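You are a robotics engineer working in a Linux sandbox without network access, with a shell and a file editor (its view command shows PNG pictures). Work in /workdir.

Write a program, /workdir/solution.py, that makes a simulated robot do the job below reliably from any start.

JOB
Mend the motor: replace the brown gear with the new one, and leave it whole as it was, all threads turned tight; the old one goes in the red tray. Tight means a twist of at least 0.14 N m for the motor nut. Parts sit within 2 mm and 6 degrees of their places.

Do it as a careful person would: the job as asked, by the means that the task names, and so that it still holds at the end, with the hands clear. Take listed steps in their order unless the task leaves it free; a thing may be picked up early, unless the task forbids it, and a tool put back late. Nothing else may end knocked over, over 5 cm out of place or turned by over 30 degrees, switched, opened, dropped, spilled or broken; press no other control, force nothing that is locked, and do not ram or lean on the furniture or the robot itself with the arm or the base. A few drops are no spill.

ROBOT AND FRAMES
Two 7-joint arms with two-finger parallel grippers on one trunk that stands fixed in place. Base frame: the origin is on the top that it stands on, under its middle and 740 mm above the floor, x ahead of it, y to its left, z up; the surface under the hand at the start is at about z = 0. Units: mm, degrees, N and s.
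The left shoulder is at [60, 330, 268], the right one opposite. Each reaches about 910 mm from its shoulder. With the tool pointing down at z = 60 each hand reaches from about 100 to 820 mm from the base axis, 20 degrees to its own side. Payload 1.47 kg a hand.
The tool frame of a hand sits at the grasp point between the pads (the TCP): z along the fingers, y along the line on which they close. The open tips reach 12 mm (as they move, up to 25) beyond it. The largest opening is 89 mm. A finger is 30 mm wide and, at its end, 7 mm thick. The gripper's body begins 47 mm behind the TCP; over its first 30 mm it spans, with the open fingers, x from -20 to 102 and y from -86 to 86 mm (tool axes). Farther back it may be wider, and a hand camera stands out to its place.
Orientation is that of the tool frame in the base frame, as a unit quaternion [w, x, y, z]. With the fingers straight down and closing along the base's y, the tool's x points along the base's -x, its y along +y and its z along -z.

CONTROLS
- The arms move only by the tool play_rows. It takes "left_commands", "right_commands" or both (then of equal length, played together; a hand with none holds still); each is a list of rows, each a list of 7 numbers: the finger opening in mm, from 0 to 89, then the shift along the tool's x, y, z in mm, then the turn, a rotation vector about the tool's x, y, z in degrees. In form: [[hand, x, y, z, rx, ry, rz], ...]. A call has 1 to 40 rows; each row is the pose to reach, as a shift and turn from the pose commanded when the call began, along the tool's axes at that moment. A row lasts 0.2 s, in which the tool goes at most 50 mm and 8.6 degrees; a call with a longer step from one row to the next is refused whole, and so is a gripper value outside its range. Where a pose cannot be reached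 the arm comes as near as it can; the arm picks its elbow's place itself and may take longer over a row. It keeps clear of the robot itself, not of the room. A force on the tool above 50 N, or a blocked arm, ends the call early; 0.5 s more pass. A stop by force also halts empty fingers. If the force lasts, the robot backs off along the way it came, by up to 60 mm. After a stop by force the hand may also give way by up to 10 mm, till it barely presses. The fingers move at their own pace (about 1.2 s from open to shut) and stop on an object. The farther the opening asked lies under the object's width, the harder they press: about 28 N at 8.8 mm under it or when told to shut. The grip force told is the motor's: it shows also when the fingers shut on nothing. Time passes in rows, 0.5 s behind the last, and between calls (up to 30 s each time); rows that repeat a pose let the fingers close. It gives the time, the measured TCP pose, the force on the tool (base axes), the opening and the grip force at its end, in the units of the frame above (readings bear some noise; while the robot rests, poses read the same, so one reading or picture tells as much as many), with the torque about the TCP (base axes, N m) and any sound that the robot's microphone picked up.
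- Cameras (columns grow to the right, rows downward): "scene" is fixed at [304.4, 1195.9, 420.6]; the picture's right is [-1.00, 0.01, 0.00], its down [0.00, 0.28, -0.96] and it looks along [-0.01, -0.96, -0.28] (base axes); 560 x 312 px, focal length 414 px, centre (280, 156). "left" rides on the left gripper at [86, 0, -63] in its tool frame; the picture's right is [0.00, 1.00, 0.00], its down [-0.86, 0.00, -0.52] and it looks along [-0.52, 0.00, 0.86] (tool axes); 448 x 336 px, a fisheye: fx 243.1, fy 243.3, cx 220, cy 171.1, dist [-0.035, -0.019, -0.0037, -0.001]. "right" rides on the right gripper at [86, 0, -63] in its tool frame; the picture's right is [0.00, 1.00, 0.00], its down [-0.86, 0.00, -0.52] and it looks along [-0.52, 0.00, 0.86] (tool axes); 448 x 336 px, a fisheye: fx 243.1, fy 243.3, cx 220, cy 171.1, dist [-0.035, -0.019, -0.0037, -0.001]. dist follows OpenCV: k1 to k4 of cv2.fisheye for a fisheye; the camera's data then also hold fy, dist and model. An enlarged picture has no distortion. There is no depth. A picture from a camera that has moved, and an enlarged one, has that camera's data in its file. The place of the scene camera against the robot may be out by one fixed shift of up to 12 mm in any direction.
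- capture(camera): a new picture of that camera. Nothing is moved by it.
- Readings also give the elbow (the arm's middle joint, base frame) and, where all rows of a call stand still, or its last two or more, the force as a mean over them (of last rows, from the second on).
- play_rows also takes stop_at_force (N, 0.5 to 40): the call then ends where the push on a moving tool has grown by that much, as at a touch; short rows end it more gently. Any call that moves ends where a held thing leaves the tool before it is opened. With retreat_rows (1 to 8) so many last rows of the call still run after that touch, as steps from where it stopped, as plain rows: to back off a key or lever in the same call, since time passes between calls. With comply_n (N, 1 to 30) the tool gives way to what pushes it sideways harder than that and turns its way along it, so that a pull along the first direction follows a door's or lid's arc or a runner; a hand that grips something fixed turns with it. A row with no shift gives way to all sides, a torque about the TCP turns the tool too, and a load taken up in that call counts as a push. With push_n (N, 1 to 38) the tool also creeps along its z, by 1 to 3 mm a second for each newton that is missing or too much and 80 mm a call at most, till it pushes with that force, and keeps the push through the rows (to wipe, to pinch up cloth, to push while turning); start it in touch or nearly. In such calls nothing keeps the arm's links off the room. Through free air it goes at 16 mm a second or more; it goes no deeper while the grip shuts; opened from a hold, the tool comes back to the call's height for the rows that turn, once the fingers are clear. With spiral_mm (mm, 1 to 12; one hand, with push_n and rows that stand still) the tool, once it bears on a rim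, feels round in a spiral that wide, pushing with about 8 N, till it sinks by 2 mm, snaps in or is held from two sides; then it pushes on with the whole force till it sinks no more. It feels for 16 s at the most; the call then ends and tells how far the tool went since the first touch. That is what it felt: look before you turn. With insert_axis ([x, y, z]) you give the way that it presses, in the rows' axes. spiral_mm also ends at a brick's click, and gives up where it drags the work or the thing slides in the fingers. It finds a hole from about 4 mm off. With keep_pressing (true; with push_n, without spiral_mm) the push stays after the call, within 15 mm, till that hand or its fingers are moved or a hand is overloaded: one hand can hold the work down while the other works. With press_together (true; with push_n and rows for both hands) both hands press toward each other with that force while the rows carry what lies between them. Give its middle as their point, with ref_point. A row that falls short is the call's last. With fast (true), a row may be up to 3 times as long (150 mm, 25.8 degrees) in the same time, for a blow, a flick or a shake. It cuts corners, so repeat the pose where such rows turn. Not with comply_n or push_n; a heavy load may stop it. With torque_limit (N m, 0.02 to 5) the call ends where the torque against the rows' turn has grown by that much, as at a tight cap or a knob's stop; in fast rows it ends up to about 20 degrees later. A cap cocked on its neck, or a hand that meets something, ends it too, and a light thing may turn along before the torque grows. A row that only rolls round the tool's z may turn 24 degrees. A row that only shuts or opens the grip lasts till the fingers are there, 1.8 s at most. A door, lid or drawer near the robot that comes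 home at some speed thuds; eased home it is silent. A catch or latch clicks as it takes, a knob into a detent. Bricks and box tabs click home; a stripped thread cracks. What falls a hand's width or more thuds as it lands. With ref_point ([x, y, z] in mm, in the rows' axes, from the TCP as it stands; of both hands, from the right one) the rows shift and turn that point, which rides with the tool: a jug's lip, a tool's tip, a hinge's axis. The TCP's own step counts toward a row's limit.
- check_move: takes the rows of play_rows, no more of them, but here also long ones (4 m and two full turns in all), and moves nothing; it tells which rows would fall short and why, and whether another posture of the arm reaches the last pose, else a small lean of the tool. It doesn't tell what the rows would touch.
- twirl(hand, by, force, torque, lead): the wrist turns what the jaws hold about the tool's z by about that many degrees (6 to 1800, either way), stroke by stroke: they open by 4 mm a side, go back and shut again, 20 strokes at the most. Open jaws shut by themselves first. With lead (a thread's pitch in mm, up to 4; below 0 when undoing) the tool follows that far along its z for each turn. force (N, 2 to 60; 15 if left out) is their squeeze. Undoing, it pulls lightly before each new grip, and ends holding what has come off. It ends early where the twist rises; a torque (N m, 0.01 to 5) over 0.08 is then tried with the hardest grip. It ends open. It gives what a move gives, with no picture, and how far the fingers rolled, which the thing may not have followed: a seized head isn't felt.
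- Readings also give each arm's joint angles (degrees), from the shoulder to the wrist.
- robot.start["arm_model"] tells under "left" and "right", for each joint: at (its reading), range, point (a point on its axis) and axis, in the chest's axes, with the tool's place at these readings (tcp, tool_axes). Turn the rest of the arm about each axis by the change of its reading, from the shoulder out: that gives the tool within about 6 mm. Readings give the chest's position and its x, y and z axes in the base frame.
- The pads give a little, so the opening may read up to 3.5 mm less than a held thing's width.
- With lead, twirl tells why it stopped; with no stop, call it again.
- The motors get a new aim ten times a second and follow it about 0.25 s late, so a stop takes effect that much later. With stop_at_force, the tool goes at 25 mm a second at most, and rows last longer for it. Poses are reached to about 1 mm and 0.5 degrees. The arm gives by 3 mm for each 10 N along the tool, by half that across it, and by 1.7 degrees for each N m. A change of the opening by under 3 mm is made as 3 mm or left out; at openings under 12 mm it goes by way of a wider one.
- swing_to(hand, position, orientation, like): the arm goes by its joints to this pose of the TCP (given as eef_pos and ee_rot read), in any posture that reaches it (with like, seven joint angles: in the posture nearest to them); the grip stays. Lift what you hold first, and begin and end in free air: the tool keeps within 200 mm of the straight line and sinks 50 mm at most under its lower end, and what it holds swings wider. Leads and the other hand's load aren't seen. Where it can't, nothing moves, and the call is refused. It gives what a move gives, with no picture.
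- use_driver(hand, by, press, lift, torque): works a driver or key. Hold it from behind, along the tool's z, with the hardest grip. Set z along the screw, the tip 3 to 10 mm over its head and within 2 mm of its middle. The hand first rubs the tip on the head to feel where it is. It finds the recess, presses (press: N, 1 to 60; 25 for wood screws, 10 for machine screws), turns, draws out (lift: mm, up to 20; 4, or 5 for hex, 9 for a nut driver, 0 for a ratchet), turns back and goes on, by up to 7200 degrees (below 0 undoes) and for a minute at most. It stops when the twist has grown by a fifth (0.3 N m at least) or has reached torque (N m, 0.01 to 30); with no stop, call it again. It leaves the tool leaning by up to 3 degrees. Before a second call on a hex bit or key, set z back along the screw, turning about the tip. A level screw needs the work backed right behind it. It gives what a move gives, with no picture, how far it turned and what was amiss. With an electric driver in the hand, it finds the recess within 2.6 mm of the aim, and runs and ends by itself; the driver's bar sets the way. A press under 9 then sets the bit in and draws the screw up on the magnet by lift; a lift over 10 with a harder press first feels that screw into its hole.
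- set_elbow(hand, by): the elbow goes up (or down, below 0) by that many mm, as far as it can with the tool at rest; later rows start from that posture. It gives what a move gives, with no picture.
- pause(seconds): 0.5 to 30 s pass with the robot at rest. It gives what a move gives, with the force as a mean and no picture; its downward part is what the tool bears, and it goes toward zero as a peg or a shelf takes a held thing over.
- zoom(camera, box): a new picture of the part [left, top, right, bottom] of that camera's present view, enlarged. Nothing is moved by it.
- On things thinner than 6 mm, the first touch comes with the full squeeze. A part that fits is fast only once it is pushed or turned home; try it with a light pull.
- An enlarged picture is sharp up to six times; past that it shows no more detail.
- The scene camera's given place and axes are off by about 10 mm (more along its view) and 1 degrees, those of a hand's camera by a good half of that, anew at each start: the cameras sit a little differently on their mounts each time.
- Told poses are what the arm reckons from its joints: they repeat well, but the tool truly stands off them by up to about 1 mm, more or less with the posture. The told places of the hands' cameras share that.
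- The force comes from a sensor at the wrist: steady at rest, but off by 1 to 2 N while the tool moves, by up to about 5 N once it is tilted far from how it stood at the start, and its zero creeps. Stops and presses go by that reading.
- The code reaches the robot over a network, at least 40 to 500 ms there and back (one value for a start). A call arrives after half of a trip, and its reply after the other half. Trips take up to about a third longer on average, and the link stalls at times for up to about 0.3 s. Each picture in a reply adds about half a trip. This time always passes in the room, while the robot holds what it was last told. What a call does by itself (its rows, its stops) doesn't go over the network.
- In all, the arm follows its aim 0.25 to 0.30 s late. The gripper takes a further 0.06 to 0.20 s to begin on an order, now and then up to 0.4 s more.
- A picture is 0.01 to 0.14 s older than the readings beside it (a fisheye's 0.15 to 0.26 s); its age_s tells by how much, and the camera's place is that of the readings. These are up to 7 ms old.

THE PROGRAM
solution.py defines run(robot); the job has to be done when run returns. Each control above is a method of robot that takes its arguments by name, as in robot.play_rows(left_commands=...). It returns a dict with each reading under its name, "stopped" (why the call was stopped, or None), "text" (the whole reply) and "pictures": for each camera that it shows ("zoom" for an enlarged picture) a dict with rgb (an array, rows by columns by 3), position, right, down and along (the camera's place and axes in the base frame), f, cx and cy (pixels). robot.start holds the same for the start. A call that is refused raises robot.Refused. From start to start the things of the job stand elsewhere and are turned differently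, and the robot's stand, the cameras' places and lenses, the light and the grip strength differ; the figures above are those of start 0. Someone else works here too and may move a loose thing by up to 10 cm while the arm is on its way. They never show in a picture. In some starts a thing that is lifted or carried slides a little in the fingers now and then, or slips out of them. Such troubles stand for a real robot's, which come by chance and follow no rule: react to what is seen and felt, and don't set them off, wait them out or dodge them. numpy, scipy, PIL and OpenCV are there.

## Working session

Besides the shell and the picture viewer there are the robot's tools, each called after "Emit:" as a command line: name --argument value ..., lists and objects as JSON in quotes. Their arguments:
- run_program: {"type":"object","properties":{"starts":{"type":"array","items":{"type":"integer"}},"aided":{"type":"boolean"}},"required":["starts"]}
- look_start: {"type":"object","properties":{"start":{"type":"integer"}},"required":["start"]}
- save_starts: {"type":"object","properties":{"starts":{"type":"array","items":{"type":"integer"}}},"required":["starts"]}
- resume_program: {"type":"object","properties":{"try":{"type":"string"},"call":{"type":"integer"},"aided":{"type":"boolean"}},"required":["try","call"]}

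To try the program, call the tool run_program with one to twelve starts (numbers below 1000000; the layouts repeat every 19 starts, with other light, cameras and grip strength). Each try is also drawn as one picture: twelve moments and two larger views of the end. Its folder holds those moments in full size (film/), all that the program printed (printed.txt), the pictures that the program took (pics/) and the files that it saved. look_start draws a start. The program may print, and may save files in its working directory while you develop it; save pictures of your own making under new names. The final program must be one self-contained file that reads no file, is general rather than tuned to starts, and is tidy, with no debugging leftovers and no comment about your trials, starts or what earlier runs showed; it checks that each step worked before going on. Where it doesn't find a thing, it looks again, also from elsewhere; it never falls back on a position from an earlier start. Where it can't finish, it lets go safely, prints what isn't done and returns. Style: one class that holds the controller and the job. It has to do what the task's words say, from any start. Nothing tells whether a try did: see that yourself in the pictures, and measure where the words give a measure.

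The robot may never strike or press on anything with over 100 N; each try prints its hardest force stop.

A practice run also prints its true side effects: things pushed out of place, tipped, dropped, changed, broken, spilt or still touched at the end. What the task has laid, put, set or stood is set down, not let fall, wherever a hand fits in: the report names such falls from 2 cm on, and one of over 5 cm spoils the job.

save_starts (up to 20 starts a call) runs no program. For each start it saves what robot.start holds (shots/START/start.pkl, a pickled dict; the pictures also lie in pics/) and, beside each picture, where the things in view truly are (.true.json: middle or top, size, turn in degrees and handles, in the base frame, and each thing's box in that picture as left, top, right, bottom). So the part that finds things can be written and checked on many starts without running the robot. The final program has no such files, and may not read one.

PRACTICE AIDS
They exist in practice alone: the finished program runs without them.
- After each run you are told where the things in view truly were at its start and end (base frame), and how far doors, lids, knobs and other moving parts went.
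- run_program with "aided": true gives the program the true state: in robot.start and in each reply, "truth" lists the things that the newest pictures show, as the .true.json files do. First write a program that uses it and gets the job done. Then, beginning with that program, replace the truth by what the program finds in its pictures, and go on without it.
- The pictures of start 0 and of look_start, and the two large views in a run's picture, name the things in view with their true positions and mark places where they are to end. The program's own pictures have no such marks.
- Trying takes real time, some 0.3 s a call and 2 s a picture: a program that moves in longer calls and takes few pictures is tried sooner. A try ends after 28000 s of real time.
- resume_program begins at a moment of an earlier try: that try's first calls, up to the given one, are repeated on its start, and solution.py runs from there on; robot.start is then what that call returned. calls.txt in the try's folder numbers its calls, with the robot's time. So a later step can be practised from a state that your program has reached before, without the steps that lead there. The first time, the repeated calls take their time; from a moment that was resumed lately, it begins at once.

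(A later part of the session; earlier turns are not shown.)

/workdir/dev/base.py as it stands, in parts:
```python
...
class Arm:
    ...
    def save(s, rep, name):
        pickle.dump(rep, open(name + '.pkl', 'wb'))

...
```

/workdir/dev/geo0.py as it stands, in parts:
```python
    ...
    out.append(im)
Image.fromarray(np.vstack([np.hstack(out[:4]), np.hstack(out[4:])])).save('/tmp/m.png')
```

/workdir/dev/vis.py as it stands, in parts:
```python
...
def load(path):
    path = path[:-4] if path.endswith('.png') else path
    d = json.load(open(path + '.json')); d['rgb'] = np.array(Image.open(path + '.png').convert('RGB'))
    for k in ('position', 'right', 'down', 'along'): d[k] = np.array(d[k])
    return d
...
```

View /tmp/m1.png

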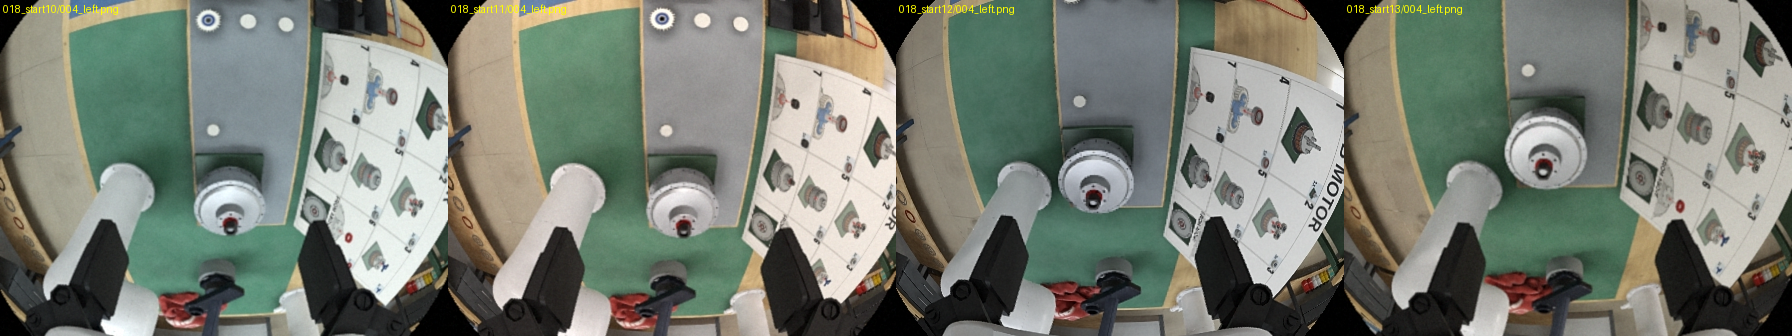

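View /tmp/m2.png

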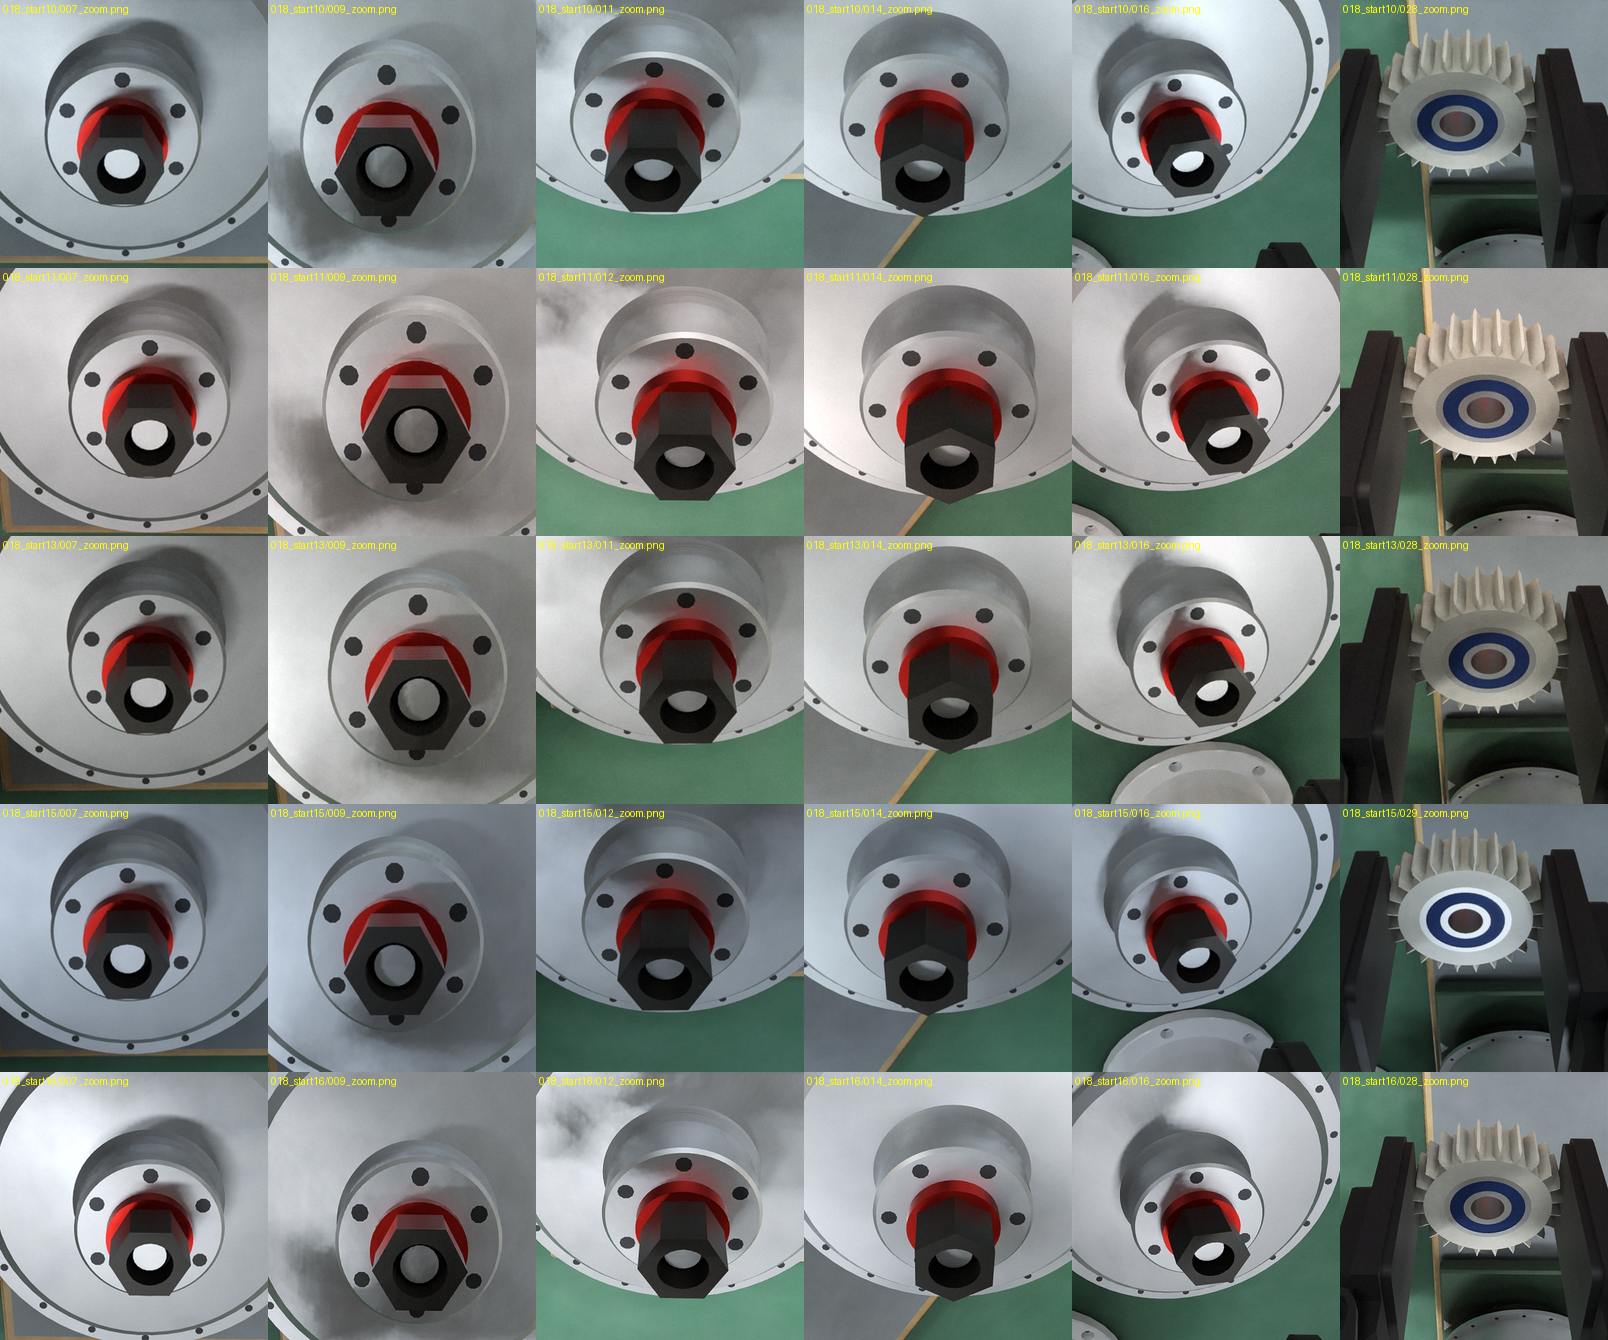

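```bash
cd /workdir; cat > dev/eye.py <<'E'
import cv2
import numpy as np
from scipy.optimize import least_squares
from scipy.spatial.transform import Rotation


def circle(radius, z, wall=0.0, hole=False, at=(0.0, 0.0), count=48):
    """Outline points as rows of x, y, z, outward normal x, y and the depth of the wall below."""
    angle = (np.arange(count) + 0.5) * 2 * np.pi / count
    out = np.c_[np.cos(angle), np.sin(angle)]
    return np.c_[at + radius * out, np.full(count, z), -out if hole else out, np.full(count, wall)]


def hexagon(across, z, wall):
    sides = [(across / 2 * heading(a) + s * heading(a + 90), heading(a))
             for a in range(0, 360, 60) for s in np.linspace(-0.23, 0.23, 8) * across]
    return np.array([[*point, z, *out, wall] for point, out in sides])


def heading(degrees):
    return np.array([np.cos(np.radians(degrees)), np.sin(np.radians(degrees))])


def band(inner, outer, z, wall=0.0, at=(0.0, 0.0), count=48):
    return np.r_[circle(outer, z, wall, False, at, count), circle(inner, z, wall, True, at, count)]


SHAPES = {
    'nut': dict(tone='dark', period=60, outline=np.r_[hexagon(19, 15, 15), circle(6.1, 15, count=24)]),
    'washer': dict(tone='red', period=0, outline=band(6.2, 12.4, 5, 5)),
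    'shell': dict(tone='dark', period=60, outline=np.vstack([circle(1.8, 78, at=17.2 * heading(a), count=12) for a in range(0, 360, 60)])),
    'bearing': dict(tone='red', period=0, outline=band(8.4, 11.7, 8)),
    'retainer': dict(tone='blue', period=120, outline=np.vstack([band(4.3, 8, 3, 3, 27 * heading(a), 24) for a in (0, 120, 240)] + [circle(11, 14, 11)])),
    'gear': dict(tone='blue', period=0, outline=band(6, 9.2, 12)),
    'gears': dict(tone='blue', period=120, outline=np.vstack([band(6, 9.2, 12, 0, 27 * heading(a), 32) for a in (0, 120, 240)])),
}


class Eye:
    mount = np.zeros(6)

    def project(self, picture, points, mount=None):
        mount = self.mount if mount is None else mount
        axes = np.c_[picture['right'], picture['down'], picture['along']]
        q = ((points - np.asarray(picture['position'])) @ axes - mount[:3]) @ Rotation.from_rotvec(mount[3:], degrees=True).as_matrix()
        if picture.get('model') == 'fisheye':
            off = np.hypot(q[..., 0], q[..., 1]) + 1e-9
            angle = np.arctan2(off, q[..., 2])
            scale = np.where(angle < 1.4, angle * np.polyval(np.r_[picture['dist'][::-1], 1], angle ** 2), 9) / off
        else:
            scale = 1 / np.maximum(q[..., 2], 1e-3)
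        return q[..., :2] * scale[..., None] * [picture['f'], picture.get('fy', picture['f'])] + [picture['cx'], picture['cy']]

    def sample(self, picture, image, points):
        pixels = (self.project(picture, points) - 0.5).astype(np.float32)
        return cv2.remap(image, pixels[..., 0], pixels[..., 1], cv2.INTER_LINEAR, borderValue=(np.nan,) * 3)

    @staticmethod
    def tone(picture, name):
        r, g, b = cv2.split(cv2.GaussianBlur(picture['rgb'].astype(np.float32), (0, 0), 0.8))
        if name == 'dark':
            return -0.3 * np.log(np.maximum(np.maximum(r, g), b) + 8)
        return {'red': r - np.maximum(g, b), 'blue': b - (2 * r + g) / 3 - np.maximum(g - b, 0), 'brown': r - b}[name] / (r + g + b + 30)

    @staticmethod
    def placed(outline, pose, eye):
        turn = (Rotation.from_rotvec([pose[4], pose[5], 0], degrees=True) * Rotation.from_euler('z', pose[3], degrees=True)).as_matrix()
        points, normals = outline[:, :3] @ turn.T + pose[:3], outline[:, 3:5] @ turn[:, :2].T
        facing = np.sum(normals * (eye - points), axis=1) > 0
        return points - np.outer(facing * outline[:, 5], turn[:, 2]), normals

    def match(self, picture, shape, guess, reach):
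        image, best = self.tone(picture, shape['tone']), (-1, None)
        shifts = np.arange(-reach, reach + 0.1, 0.6)
        grid = np.stack(np.meshgrid(shifts, shifts, [0.0]), -1).reshape(-1, 1, 3)
        period = shape['period']
        for yaw in guess[3] + np.arange(-period / 2, period / 2 + 1e-6, 3.0):
            pose = np.r_[guess[:3], yaw, guess[4:]]
            points, normals = self.placed(shape['outline'], pose, picture['position'])
            step = self.sample(picture, image, points - 0.8 * normals + grid) - self.sample(picture, image, points + 0.8 * normals + grid)
            score = np.clip(np.nan_to_num(step), -0.05, 0.15).mean(1)
            if score.max() > best[0]:
                best = score.max(), pose + np.r_[grid[score.argmax(), 0], 0, 0, 0]
        return best[1]

    def edges(self, picture, shape, pose, reach):
        points, normals = self.placed(shape['outline'], pose, picture['position'])
        steps = np.arange(-reach - 0.3, reach + 0.31, 0.05)
        profile = self.sample(picture, self.tone(picture, shape['tone']), points[:, None] + steps[:, None] * normals[:, None])
        slope = np.nan_to_num(profile[:, :-1] - profile[:, 1:])
        window = np.lib.stride_tricks.sliding_window_view(slope, 12, axis=1)
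        first = window.sum(2).argmax(1)
        peak = window[np.arange(len(points)), first]
        weights = np.maximum(peak, 0) ** 2 + 1e-12
        offset = steps[first] + 0.05 * (weights @ (np.arange(12) + 0.5)) / weights.sum(1)
        pixel = self.project(picture, points + offset[:, None] * normals)
        tangent = self.project(picture, points + offset[:, None] * normals + np.cross([0, 0, 0.1], normals)) - pixel
        across = tangent[:, ::-1] * [1, -1]
        across /= np.sum(across * (self.project(picture, points + (offset[:, None] + 0.1) * normals) - pixel), axis=1, keepdims=True) * 10
        return pixel, across * (peak.sum(1) > 0.07)[:, None]

    def misfit(self, picture, shape, pose, edges, mount=None):
        points, _ = self.placed(shape['outline'], pose, picture['position'])
        return np.sum((self.project(picture, points, mount) - edges[0]) * edges[1], axis=1)

    def fit(self, picture, shape, guess, reach=6, loose=False):
        pose = self.match(picture, shape, np.array(guess, float), reach)
        free = np.array([True, True, loose, shape['period'] > 0, loose, loose])
        for span in (1.2, 0.8, 0.4):
            edges, start = self.edges(picture, shape, pose, span), pose.copy()

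            def errors(x):
                pose[free] = x
                return np.r_[self.misfit(picture, shape, pose, edges), 0.01 * (pose - start)]
            errors(least_squares(errors, start[free], loss='cauchy', f_scale=span / 4).x)
        agree = (np.abs(self.misfit(picture, shape, pose, edges)) < 0.2) & edges[1].any(1)
        return pose, agree.mean()

    def calibrate(self, pictures, hub):
        shape = SHAPES['shell']
        found = []
        for picture in pictures:
            pose, share = self.fit(picture, shape, hub, 12, True)
            found.append((picture, self.edges(picture, shape, pose, 0.4), share, pose))

        def errors(x):
            pose = np.r_[x[6:10], 0, 0]
            return np.concatenate([self.misfit(p, shape, pose, e, x[:6]) for p, e, *_ in found] + [x[:6] * [0.05, 0.05, 0.05, 0.3, 0.3, 0.3], [x[8] - hub[2]]])
        x = least_squares(errors, np.r_[self.mount, hub[:4]]).x
        r = least_squares(errors, x, loss='cauchy', f_scale=0.15)
        return r.x, r.fun, found
E
cat > dev/t1.py <<'E'
import sys, glob, re, time; sys.path.insert(0, 'dev')
from eye import *; from vis import load
import json
np.set_printoptions(precision=2, suppress=True, linewidth=200)
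M = {}
for d in sorted(glob.glob('runs/01[678]_start*')):
    tr = {o['name']: o for o in json.load(open(f"shots/{int(d.split('start')[1])%19}/pics/000_scene.true.json"))['things'] if 'centre' in o}
    c = tr['motor shell']['centre']
    pics = [load(f) for f in sorted(glob.glob(d + '/pics/*_zoom.png'))]
    e = Eye(); t = time.time()
    x, f, found = e.calibrate(pics[:5], np.array([c[0], c[1], 44, -135, 0, 0.]))
    e.mount = x[:6]; M[d] = x
    per = [e.fit(p, SHAPES['shell'], np.r_[x[6:10], 0, 0], 1) for p in pics[:5]]
    print(d[5:], x[:6], x[6:10] - [c[0], c[1], 44, -135], 'sh', np.array([a[2] for a in found]), 'dev', np.array([np.hypot(*(p[:2] - x[6:8])) for p, s in per]), f'{time.time()-t:.1f}')
import pickle; pickle.dump(M, open('dev/mounts.pkl', 'wb'))
E
python3 dev/t1.py
```

```text
016_start1 [-1.55  1.3   3.14  0.27  0.64  0.2 ] [-0.78  0.3   0.    0.26] sh [0.42 0.5  0.38 0.31 0.43] dev [0.05 0.63 0.62 0.19 0.21] 1.7
016_start14 [-2.58  3.78  0.39 -0.23  1.02 -0.5 ] [ 0.29 -0.4  -0.    0.2 ] sh [0.42 0.5  0.42 0.36 0.47] dev [0.07 0.49 0.05 0.28 0.31] 1.7
016_start2 [-1.24 -2.42 -4.83 -0.46  0.    0.35] [-0.23  0.56 -0.   -0.04] sh [0.38 0.5  0.39 0.35 0.43] dev [0.1  0.64 0.58 0.24 0.03] 1.8
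016_start3 [-6.95  4.53  1.52  1.47 -0.61  0.39] [ 0.11 -0.19 -0.   -0.46] sh [0.39 0.49 0.39 0.36 0.4 ] dev [0.02 0.61 0.08 0.21 0.24] 1.8
017_start4 [-0.76 -1.37 -9.36  0.12  0.14 -0.22] [ 0.51  0.26 -0.   -0.  ] sh [0.42 0.5  0.42 0.35 0.43] dev [0.07 0.53 0.15 0.19 0.27] 1.8
017_start5 [-2.65 -1.51 -2.63 -0.51 -0.6   0.06] [ 0.39 -0.11  0.    0.23] sh [0.43 0.5  0.43 0.35 0.5 ] dev [0.07 0.24 0.04 0.28 0.4 ] 1.7
017_start6 [  -3.47 -164.41  273.08   -1.36    2.26   -0.76] [   0.23   -0.06 -324.03    1.23] sh [0.49 0.58 0.49 0.39 0.61] dev [0.07 0.23 2.07 0.13 0.03] 1.8
017_start7 [-1.01 -1.38 -2.88  0.16  0.29  0.18] [-0.23 -0.09 -0.    0.02] sh [0.39 0.5  0.42 0.29 0.44] dev [0.1  0.6  0.55 0.24 0.03] 1.8
017_start8 [ 2.04  8.21 -5.93  0.01  0.69 -0.76] [ 0.72 -0.25 -0.    0.34] sh [0.46 0.5  0.44 0.36 0.46] dev [0.1  0.34 0.27 0.44 0.39] 1.8
017_start9 [ 3.21  3.5   4.13  0.27  0.02 -0.19] [ 0.23  0.28 -0.   -0.01] sh [0.42 0.53 0.44 0.38 0.5 ] dev [0.1  0.08 0.1  0.23 0.44] 1.8
018_start10 [   6.28 -179.1   296.45   -0.1    -0.44   -0.58] [  -1.23   -0.94 -349.91    0.63] sh [0.42 0.5  0.42 0.35 0.44] dev [0.25 0.21 0.85 0.22 0.51] 2.0
018_start100 [ 4.22 -0.44 -7.08  0.12  0.22 -0.31] [-0.75  0.2  -0.   -0.04] sh [0.4  0.49 0.4  0.35 0.43] dev [0.01 0.45 0.22 0.09 0.08] 1.9
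018_start101 [-6.89 -0.31  5.67 -0.28  0.12  0.37] [ 1.32  0.43  0.   -0.18] sh [0.46 0.51 0.46 0.38 0.46] dev [0.03 0.54 0.14 0.11 0.2 ] 2.0
018_start102 [ -1.43  -4.43 -12.67  -0.22   0.16   0.55] [ 0.71 -0.65 -0.   -0.43] sh [0.43 0.5  0.44 0.33 0.46] dev [0.17 0.1  0.02 0.59 0.78] 2.0
018_start103 [ 4.93 -0.8  -7.31 -0.09  0.02 -0.32] [-1.16  0.12 -0.01 -0.  ] sh [0.43 0.5  0.42 0.38 0.44] dev [0.13 0.52 2.57 0.04 0.32] 2.0
018_start11 [-1.15 -1.53  5.23 -0.12 -0.71 -0.  ] [ 0.34 -0.24  0.   -0.22] sh [0.42 0.5  0.47 0.33 0.49] dev [0.03 0.62 0.4  0.35 0.17] 1.9
018_start12 [ 3.36  2.69 -3.74  0.23 -0.43  0.29] [-0.59  0.04 -0.01 -0.22] sh [0.42 0.49 0.39 0.32 0.42] dev [0.06 0.45 0.14 0.32 0.4 ] 1.9
018_start13 [-2.75 -0.76 -2.74 -0.61 -0.15  0.62] [ 0.23  0.34 -0.01  0.13] sh [0.44 0.5  0.43 0.36 0.47] dev [0.04 0.69 1.37 0.04 0.05] 1.8
018_start15 [ 1.7   0.04 -4.11 -0.58  0.11  0.53] [-0.29  0.11 -0.01  0.11] sh [0.43 0.5  0.42 0.39 0.47] dev [0.03 0.49 0.16 0.17 0.15] 2.0
018_start16 [-3.48 -3.02 -9.69  0.49 -0.15 -0.91] [ 0.16 -0.04 -0.    0.42] sh [0.42 0.5  0.43 0.33 0.43] dev [0.13 0.54 0.55 0.26 0.25] 1.8
018_start17 [ 4.39  0.13 -4.22  0.11 -0.12 -0.36] [-1.22  0.24 -0.    0.16] sh [0.36 0.5  0.42 0.35 0.43] dev [0.02 0.3  0.13 0.14 0.12] 1.9
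018_start18 [-1.69  1.23 -1.3   0.16 -0.04 -0.8 ] [ 0.88 -0.18 -0.    0.04] sh [0.42 0.5  0.42 0.38 0.47] dev [0.16 0.09 0.32 0.48 0.49] 1.7
```

```bash
cd /workdir; cat > dev/t2.py <<'E'
import sys, glob, re, time, pickle, json; sys.path.insert(0, 'dev')
from eye import *; from vis import load
np.set_printoptions(precision=2, suppress=True, linewidth=200)
M = pickle.load(open('dev/mounts.pkl', 'rb'))
def dots(R, r): return dict(tone='dark', period=60, outline=np.vstack([circle(r, 78, at=R * heading(a), count=12) for a in range(0, 360, 60)]))
for d in list(M)[:6]+list(M)[11:15]:
    x = M[d]; e = Eye(); e.mount = x[:6]
    pics = [load(f) for f in sorted(glob.glob(d + '/pics/*_zoom.png'))][:5]
    sh = dots(17.2, 1.8); pose = np.r_[x[6:10], 0, 0]
    ed = [e.edges(p, sh, pose, 1.0) for p in pics]
    def err(y):
        s = dots(y[10], y[11])
        return np.concatenate([e.misfit(p, s, np.r_[y[6:10], 0, 0], k, y[:6]) for p, k in zip(pics, ed)] + [[y[8] - 44], y[:6] * [0.01, 0.01, 0.01, 0.1, 0.1, 0.1]])
    r = least_squares(err, np.r_[x, 17.2, 1.8], loss='cauchy', f_scale=0.1)
    f = r.fun[:360].reshape(5, 72)
    print(d, r.x[:6], r.x[6:], [round(float(np.mean((np.abs(a) < 0.1) & (a != 0))), 2) for a in f], np.median(np.abs(f[f != 0])).round(3))
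E
python3 dev/t2.py
```

```text
runs/016_start1 [-1.71  0.91  1.65  0.08  0.67  0.23] [ 226.2   190.37   44.   -134.78   17.51    2.1 ] [0.83, 0.94, 0.83, 0.6, 0.06] 0.036
runs/016_start14 [-2.73  3.6  -0.9  -0.34  1.02 -0.57] [ 227.2   189.73   44.   -134.72   17.51    2.06] [0.83, 0.92, 0.72, 0.64, 0.68] 0.039
runs/016_start2 [-1.44 -3.01 -6.46 -0.63  0.01  0.37] [ 226.81  190.81   44.   -134.98   17.54    2.1 ] [0.83, 0.92, 0.81, 0.64, 0.19] 0.039
runs/016_start3 [-7.31  3.91 -0.2   1.26 -0.57  0.41] [ 227.11  189.99   43.99 -135.33   17.68    2.1 ] [0.82, 0.81, 0.56, 0.61, 0.17] 0.058
runs/017_start4 [ -0.86  -1.66 -10.68  -0.01   0.13  -0.27] [ 262.44  296.35   44.   -135.03   17.5     2.06] [0.83, 0.9, 0.78, 0.64, 0.78] 0.033
runs/017_start5 [-2.74 -1.74 -3.35 -0.6  -0.62  0.06] [ 298.29  189.96   44.   -134.77   17.55    2.05] [0.83, 0.89, 0.74, 0.57, 0.14] 0.048
runs/018_start100 [ 4.27 -0.83 -8.35 -0.02  0.2  -0.36] [ 297.23  190.23   44.   -135.11   17.59    2.1 ] [0.85, 0.85, 0.79, 0.64, 0.29] 0.047
runs/018_start101 [-7.21 -0.78  4.49 -0.45  0.18  0.36] [ 263.29  296.48   44.   -135.22   17.58    2.05] [0.82, 0.83, 0.51, 0.46, 0.57] 0.053
runs/018_start102 [ -1.4   -4.54 -12.96  -0.28   0.04   0.54] [ 262.46  295.44   44.   -135.38   17.62    2.06] [0.82, 0.85, 0.75, 0.49, 0.04] 0.05
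runs/018_start103 [ 5.17 -1.02 -8.99 -0.15 -0.09 -0.34] [ 225.83  190.29   44.   -135.     17.82    2.07] [0.72, 0.46, 0.0, 0.33, 0.5] 0.085
```

```bash
cd /workdir; python3 - <<'E'
s=open('dev/eye.py').read()
s=s.replace("circle(1.8, 78, at=17.2","circle(2.05, 78, at=17.5")
i=s.index("    def calibrate")
s=s[:i]+'''    def in_camera(self, picture, points, mount):
        axes = np.c_[picture['right'], picture['down'], picture['along']]
        return ((points - np.asarray(picture['position'])) @ axes - mount[:3]) @ Rotation.from_rotvec(mount[3:], degrees=True).as_matrix()

    def calibrate(self, pictures, hub):
        fits = [self.fit(picture, SHAPES['shell'], hub, 12, True) for picture in pictures]
        seen = [self.in_camera(p, self.placed(np.array([[0, 0, 78, 0, 0, 0.]]), f[0], 0)[0][0], self.mount) for p, f in zip(pictures, fits)]

        def errors(x):
            return np.concatenate([self.in_camera(p, np.r_[x[6:], 122], x[:6]) - q for p, q in zip(pictures, seen)] + [x[:6] * np.repeat([0.06, 0.5], 3)])
        r = least_squares(errors, np.r_[self.mount, hub[:2]])
        return r.x, r.fun, fits
'''
open('dev/eye.py','w').write(s)
E
cat > dev/t1.py <<'E'
import sys, glob, re, time; sys.path.insert(0, 'dev')
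from eye import *; from vis import load
import json
np.set_printoptions(precision=2, suppress=True, linewidth=200)
M = {}
for d in sorted(glob.glob('runs/01[678]_start*')) + ['runs/008_start0']:
    tr = {o['name']: o for o in json.load(open(f"shots/{int(d.split('start')[1])%19}/pics/000_scene.true.json"))['things'] if 'centre' in o}
    c = tr['motor shell']['centre']
    pics = [load(f) for f in sorted(glob.glob(d + '/pics/*_zoom.png'))]
    if '008' in d:
        pics = pics[1:]; c = [383.3, 323.2]
        for p in pics: p['position'] = p['position'] + [0, 0, 32]
    e = Eye(); t = time.time()
    x, f, fits = e.calibrate(pics[:4 + ('008' in d)], np.array([c[0], c[1], 44, -135, 0, 0.]))
    e.mount = x[:6]; M[d] = x
    per = [e.fit(p, SHAPES['shell'], np.r_[x[6:8], 44, -135, 0, 0], 1) for p in pics[:5]]
    print(d[5:], x[:6], x[6:8] - c[:2], 'sh', np.array([a[1] for a in fits]), 'dev', np.array([np.hypot(*(p[:2] - x[6:8])) for p, s in per]), 'res', np.abs(f[:-6]).max().round(2))
import pickle; pickle.dump(M, open('dev/mounts.pkl', 'wb'))
E
python3 dev/t1.py
```

```text
016_start1 [-1.36  0.85  1.87  0.06  0.55  0.16] [-0.85  0.29] sh [0.83 0.94 0.83 0.67] dev [0.13 0.04 0.14 0.11 0.52] res 0.19
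016_start14 [-2.19  3.74 -0.88 -0.27  0.79 -0.42] [ 0.23 -0.19] sh [0.83 0.97 0.83 0.68] dev [0.15 0.21 0.13 0.1  0.12] res 0.21
016_start2 [-1.43 -2.4  -6.01 -0.42  0.02  0.23] [-0.23  0.82] sh [0.83 0.92 0.83 0.67] dev [0.18 0.2  0.08 0.05 0.41] res 0.15
016_start3 [-7.31  3.19  1.8   1.03 -0.51  0.21] [ 0.02 -0.05] sh [0.82 0.94 0.83 0.72] dev [0.32 0.46 0.57 0.28 0.51] res 0.72
017_start4 [ -0.78  -1.34 -10.63   0.11   0.09  -0.17] [0.46 0.37] sh [0.83 0.93 0.83 0.67] dev [0.09 0.07 0.11 0.01 0.09] res 0.25
017_start5 [-2.95 -1.51 -2.96 -0.52 -0.54  0.04] [ 0.26 -0.07] sh [0.83 0.94 0.83 0.69] dev [0.12 0.09 0.02 0.03 0.41] res 0.23
017_start6 [-0.1   6.87 -7.4   0.12  0.72  0.3 ] [0.89 0.81] sh [0.83 0.97 0.83 0.68] dev [0.39 1.48 1.02 0.05 0.95] res 1.34
017_start7 [-1.07 -2.01 -4.36 -0.04  0.24  0.01] [-0.26  0.24] sh [0.85 0.94 0.83 0.67] dev [0.07 0.03 0.02 0.09 0.42] res 0.1
017_start8 [ 2.24  7.9  -6.45 -0.09  0.54 -0.82] [ 0.53 -0.08] sh [0.83 0.97 0.85 0.69] dev [0.05 0.24 0.19 0.06 0.62] res 0.24
017_start9 [ 3.21  2.98  3.6   0.07 -0.02 -0.1 ] [0.23 0.37] sh [0.83 0.97 0.85 0.71] dev [0.16 0.11 0.12 0.22 0.37] res 0.41
018_start10 [ 4.2   1.12 -2.74  0.07 -0.21  0.21] [-0.58 -0.42] sh [0.83 0.94 0.83 0.69] dev [0.17 1.42 1.08 0.22 1.25] res 1.13
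018_start100 [ 4.22 -0.91 -7.36 -0.03  0.21 -0.22] [-0.73  0.2 ] sh [0.83 0.92 0.83 0.69] dev [0.06 0.29 0.27 0.15 0.1 ] res 0.24
018_start101 [-6.94 -0.45  5.29 -0.34  0.1   0.14] [1.15 0.43] sh [0.82 0.94 0.83 0.72] dev [0.14 0.19 0.24 0.15 0.45] res 0.22
018_start102 [ -1.33  -4.37 -11.77  -0.22   0.01   0.35] [ 0.38 -0.51] sh [0.83 0.92 0.83 0.67] dev [0.04 0.3  0.19 0.2  1.44] res 0.29
018_start103 [ 4.48  2.67 -5.83  1.11  0.07  0.18] [-0.6   0.59] sh [0.83 0.94 0.83 0.69] dev [0.24 1.97 1.38 0.2  0.78] res 1.58
018_start11 [-1.63 -1.94  4.28 -0.22 -0.57 -0.32] [ 0.29 -0.01] sh [0.83 0.94 0.83 0.67] dev [0.12 0.13 0.23 0.06 0.8 ] res 0.17
018_start12 [ 2.99  2.56 -4.43  0.19 -0.35  0.08] [-0.68  0.24] sh [0.83 0.94 0.83 0.69] dev [0.08 0.16 0.08 0.23 0.44] res 0.35
018_start13 [-2.79  0.91 -1.21 -0.01 -0.14  0.37] [0.21 0.5 ] sh [0.83 0.94 0.85 0.69] dev [0.27 1.46 1.17 0.04 0.37] res 1.27
018_start15 [ 1.67 -0.15 -4.65 -0.63  0.1   0.37] [-0.31  0.24] sh [0.83 0.94 0.83 0.69] dev [0.05 0.31 0.16 0.22 0.22] res 0.5
018_start16 [ -3.5   -3.79 -10.93   0.22  -0.18  -0.46] [ 0.2  -0.03] sh [0.85 0.92 0.83 0.69] dev [0.1  0.1  0.13 0.05 0.69] res 0.12
018_start17 [ 4.29 -0.25 -4.39 -0.03 -0.09 -0.22] [-1.22  0.22] sh [0.83 0.94 0.85 0.69] dev [0.08 0.19 0.19 0.11 0.22] res 0.15
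018_start18 [-1.69  1.26 -1.74  0.15 -0.15 -0.73] [ 0.7  -0.02] sh [0.83 0.94 0.83 0.67] dev [0.06 0.21 0.4  0.12 0.58] res 0.42
008_start0 [-2.32 -5.23 -8.18  0.13 -0.28  0.  ] [0.43 0.21] sh [1. 1. 1. 1. 1.] dev [0.21 0.26 0.2  0.38 0.34] res 0.38
```

```bash
cd /workdir; cat > dev/t3.py <<'E'
import sys, glob, re, time, pickle, json; sys.path.insert(0, 'dev')
from eye import *; from vis import load
from PIL import Image
np.set_printoptions(precision=2, suppress=True, linewidth=200)
e = Eye(); e.mount = pickle.load(open('dev/mounts.pkl', 'rb'))['runs/008_start0'][:6]
P = lambda r, n: load(f'runs/{r:03d}_start0/pics/{n:03d}_zoom')
def tcp(p):
    x = -0.856 * p['down'] - 0.517 * p['along']; z = -0.517 * p['down'] + 0.856 * p['along']
    return p['position'] - 86 * x + 63 * z
mk = dict(
 nut=(lambda d: np.r_[hexagon(d[0], 15, 15), circle(d[1], 15, count=24)], [19, 6.1]),
 washer=(lambda d: band(d[0], d[1], 5, 5), [6.2, 12.4]),
 bearing=(lambda d: band(d[0], d[1], 8), [8.4, 11.7]),
 gear=(lambda d: band(d[0], d[1], 12), [6, 9.2]),
 gears=(lambda d: np.vstack([band(d[0], d[1], 12, 0, d[2] * heading(a), 32) for a in (0, 120, 240)]), [6, 9.2, 27]),
 retainer=(lambda d: np.vstack([band(d[0], d[1], d[4], d[4], d[2] * heading(a), 24) for a in (0, 120, 240)] + [circle(d[3], 14, 11)]), [4.3, 8, 27, 11, 3]),
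 shell=(lambda d: SHAPES['shell']['outline'], [1]))
M = [227, 261.2]
cases = [('nut', P(6, 71), [344.7, 418.6, 12, -105]), ('nut', P(14, 361), None, 175 - 27), ('nut', load('runs/002_start0/pics/008_zoom'), M + [127, -135]),
 ('washer', P(6, 63), M + [122, 0]), ('washer', P(6, 92), [380.3, 453.8, 12, 0]), ('washer', P(14, 349), M + [122, 0]), ('washer', P(14, 343), None, 175 - 26.1),
 ('bearing', P(12, 168), [458.6, 375.9, 12, 0]), ('bearing', P(6, 116), M + [101, 0]), ('bearing', P(14, 315), M + [101, 0]), ('bearing', P(12, 159), None, 185 - 26),
 ('gear', P(12, 216), [416, 496.4, 20, 0]), ('gear', P(12, 213), [504, 549, 16, 0]), ('gear', P(12, 226), None, 180 - 26.5),
 ('gears', P(12, 181), M + [75, 135]), ('gears', P(12, 193), M + [75, 135]), ('gears', P(13, 253), M + [75, 135]), ('gears', P(12, 204), M + [75, 135]),
 ('retainer', P(12, 189), [429.4, 426.9, 12, 135]), ('retainer', P(12, 160), M + [87, 135]), ('retainer', P(13, 278), M + [87, 135]), ('retainer', P(13, 264), None, 180 - 29.7),
 ('shell', P(14, 326), None, 235 - 86), ('shell', P(14, 332), M + [44, -135])]
tiles = []
for name, p, g, *z in cases:
    sh = SHAPES[name]
    if g is None: g = np.r_[tcp(p)[:2], z[0], {'nut': -105 + 30, 'retainer': 135, 'shell': -135}.get(name, 0)]
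    t = time.time(); pose, share = e.fit(p, sh, np.r_[g, 0, 0]); t = time.time() - t
    lp, ls = e.fit(p, sh, np.r_[g, 0, 0], loose=True)
    ed = e.edges(p, sh, pose, 0.8); f, d0 = mk[name]
    r = least_squares(lambda y: e.misfit(p, dict(outline=f(y[3:])), np.r_[y[:2], pose[2], y[2], 0, 0], ed), np.r_[pose[:2], pose[3], d0], loss='cauchy', f_scale=0.1)
    print(name, (pose[:4] - g), f'{share:.2f} loose', lp - np.r_[g, 0, 0], f'{ls:.2f} dims', r.x[3:], f'{t:.2f}s')
    im = p['rgb'].copy(); ed = e.edges(p, sh, pose, 0.4); res = e.misfit(p, sh, pose, ed)
    for q, ok in zip(e.project(p, e.placed(sh['outline'], pose, p['position'])[0]), (np.abs(res) < .2) & ed[1].any(1)):
        cv2.circle(im, tuple(int(v) for v in q), 2, (0, 255, 0) if ok else (255, 0, 255), -1)
    tiles.append(cv2.resize(im, None, fx=.67, fy=.67, interpolation=cv2.INTER_AREA))
Image.fromarray(np.vstack([np.hstack(tiles[i:i + 6]) for i in range(0, 24, 6)])).save('/tmp/m.png')
E
python3 dev/t3.py
```

```text
nut [ -0.5    0.6    0.   -30.27] 1.00 loose [ -0.39   0.7    0.36 -30.12  -0.73  -0.27] 1.00 dims [19.    6.23] 0.08s
nut [-0.09  0.7   0.   -0.32] 0.68 loose [-0.22  0.6  -0.11 -1.39  0.27  1.16] 0.69 dims [18.92  6.26] 0.08s
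nut [ -6.  -6.   0. -30.] 0.00 loose [ -6.  -6.   0. -30.   0.   0.] 0.00 dims [19.   6.1] 0.07s
washer [-0.25 -0.38  0.    0.  ] 0.71 loose [-0.29 -0.61 -0.29  0.   -0.93  0.05] 0.72 dims [ 6.27 12.44] 0.02s
washer [-0.24  0.4   0.    0.  ] 0.91 loose [-0.3   0.3  -0.12  0.   -0.72  0.14] 0.90 dims [ 6.25 12.42] 0.02s
washer [-0.26 -0.07  0.    0.  ] 0.69 loose [-0.57 -0.39 -0.54  0.   -0.67  0.88] 0.71 dims [ 6.28 12.43] 0.02s
washer [-0.39 -0.11  0.    0.  ] 0.67 loose [-1.14 -0.91 -1.04  0.   -1.6   1.17] 0.86 dims [ 6.46 12.52] 0.03s
bearing [-0.06  0.62  0.    0.  ] 0.74 loose [ 0.67  1.45  1.64  0.   -0.18 -0.25] 1.00 dims [11.48 15.78] 0.03s
bearing [-0.07 -0.19  0.    0.  ] 0.55 loose [0.14 0.06 0.53 0.   0.21 0.05] 0.57 dims [17.96 24.33] 0.02s
bearing [ 0.18 -0.12  0.    0.  ] 0.57 loose [ 0.54  0.28  0.93  0.    0.16 -0.02] 0.58 dims [57.27 77.61] 0.02s
bearing [0.01 0.55 0.   0.  ] 0.84 loose [ 0.87  1.34  1.06  0.    0.02 -0.33] 1.00 dims [15.37 21.24] 0.02s
gear [-0.56  0.75  0.    0.  ] 0.79 loose [ 0.35 -0.27  2.2   0.   -0.13  0.14] 1.00 dims [ 9.84 14.94] 0.02s
gear [ 0.3  -0.64  0.    0.  ] 0.57 loose [ 0.35 -0.76  0.06  0.   -0.45 -0.08] 0.57 dims [29.21 42.57] 0.02s
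gear [ 0.73 -0.33  0.    0.  ] 0.84 loose [ 1.41 -1.06  0.79  0.   -0.51 -0.19] 0.89 dims [20.92 31.36] 0.02s
gears [-0.88  0.38  0.   -0.53] 0.49 loose [-0.42  0.47  0.78 -0.03 -0.76 -0.94] 0.52 dims [ 6.22  9.21 26.97] 0.43s
gears [-0.87  0.19  0.   -0.58] 0.53 loose [-0.59 -0.02  0.68 -0.55 -0.33 -0.4 ] 0.59 dims [ 6.22  9.24 27.06] 0.41s
gears [-0.71  0.21  0.   -0.74] 0.47 loose [-0.49  0.15  0.35 -0.36 -0.87 -0.63] 0.59 dims [ 6.25  9.24 26.92] 0.43s
gears [-1.33  0.44  0.   -0.53] 0.41 loose [-1.25  0.64  1.23 -0.79  1.82  0.84] 0.58 dims [ 6.2   9.28 27.09] 0.42s
retainer [-0.5   0.15  0.   -0.24] 0.58 loose [-0.75 -0.11 -0.53 -0.28 -0.08  0.16] 0.59 dims [ 4.37  7.96 26.99 10.88  2.85] 0.41s
retainer [-0.48  0.08  0.   -0.57] 0.34 loose [-0.63 -0.08 -0.37 -0.36 -0.31 -0.37] 0.39 dims [ 4.04  7.95 26.99 10.97  3.09] 0.44s
retainer [-0.28 -0.34  0.   -0.37] 0.26 loose [-0.63 -0.7  -0.76 -0.21 -0.13 -0.43] 0.28 dims [ 4.09  7.92 26.75 11.13  3.79] 0.42s
retainer [ 0.19  0.47  0.   -0.29] 0.22 loose [-0.77 -0.6  -1.35 -0.46 -0.16  0.54] 0.31 dims [ 4.59  7.67 26.75 10.55  3.02] 0.42s
shell [ 1.1   1.54  0.   -0.66] 0.94 loose [ 0.68  0.6  -0.7  -0.49 -0.23 -0.14] 1.00 dims [1.] 0.08s
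shell [ 0.01 -0.19  0.   -0.67] 0.94 loose [ 0.29 -0.48  0.25 -0.57 -0.31 -0.12] 0.94 dims [1.] 0.08s
```

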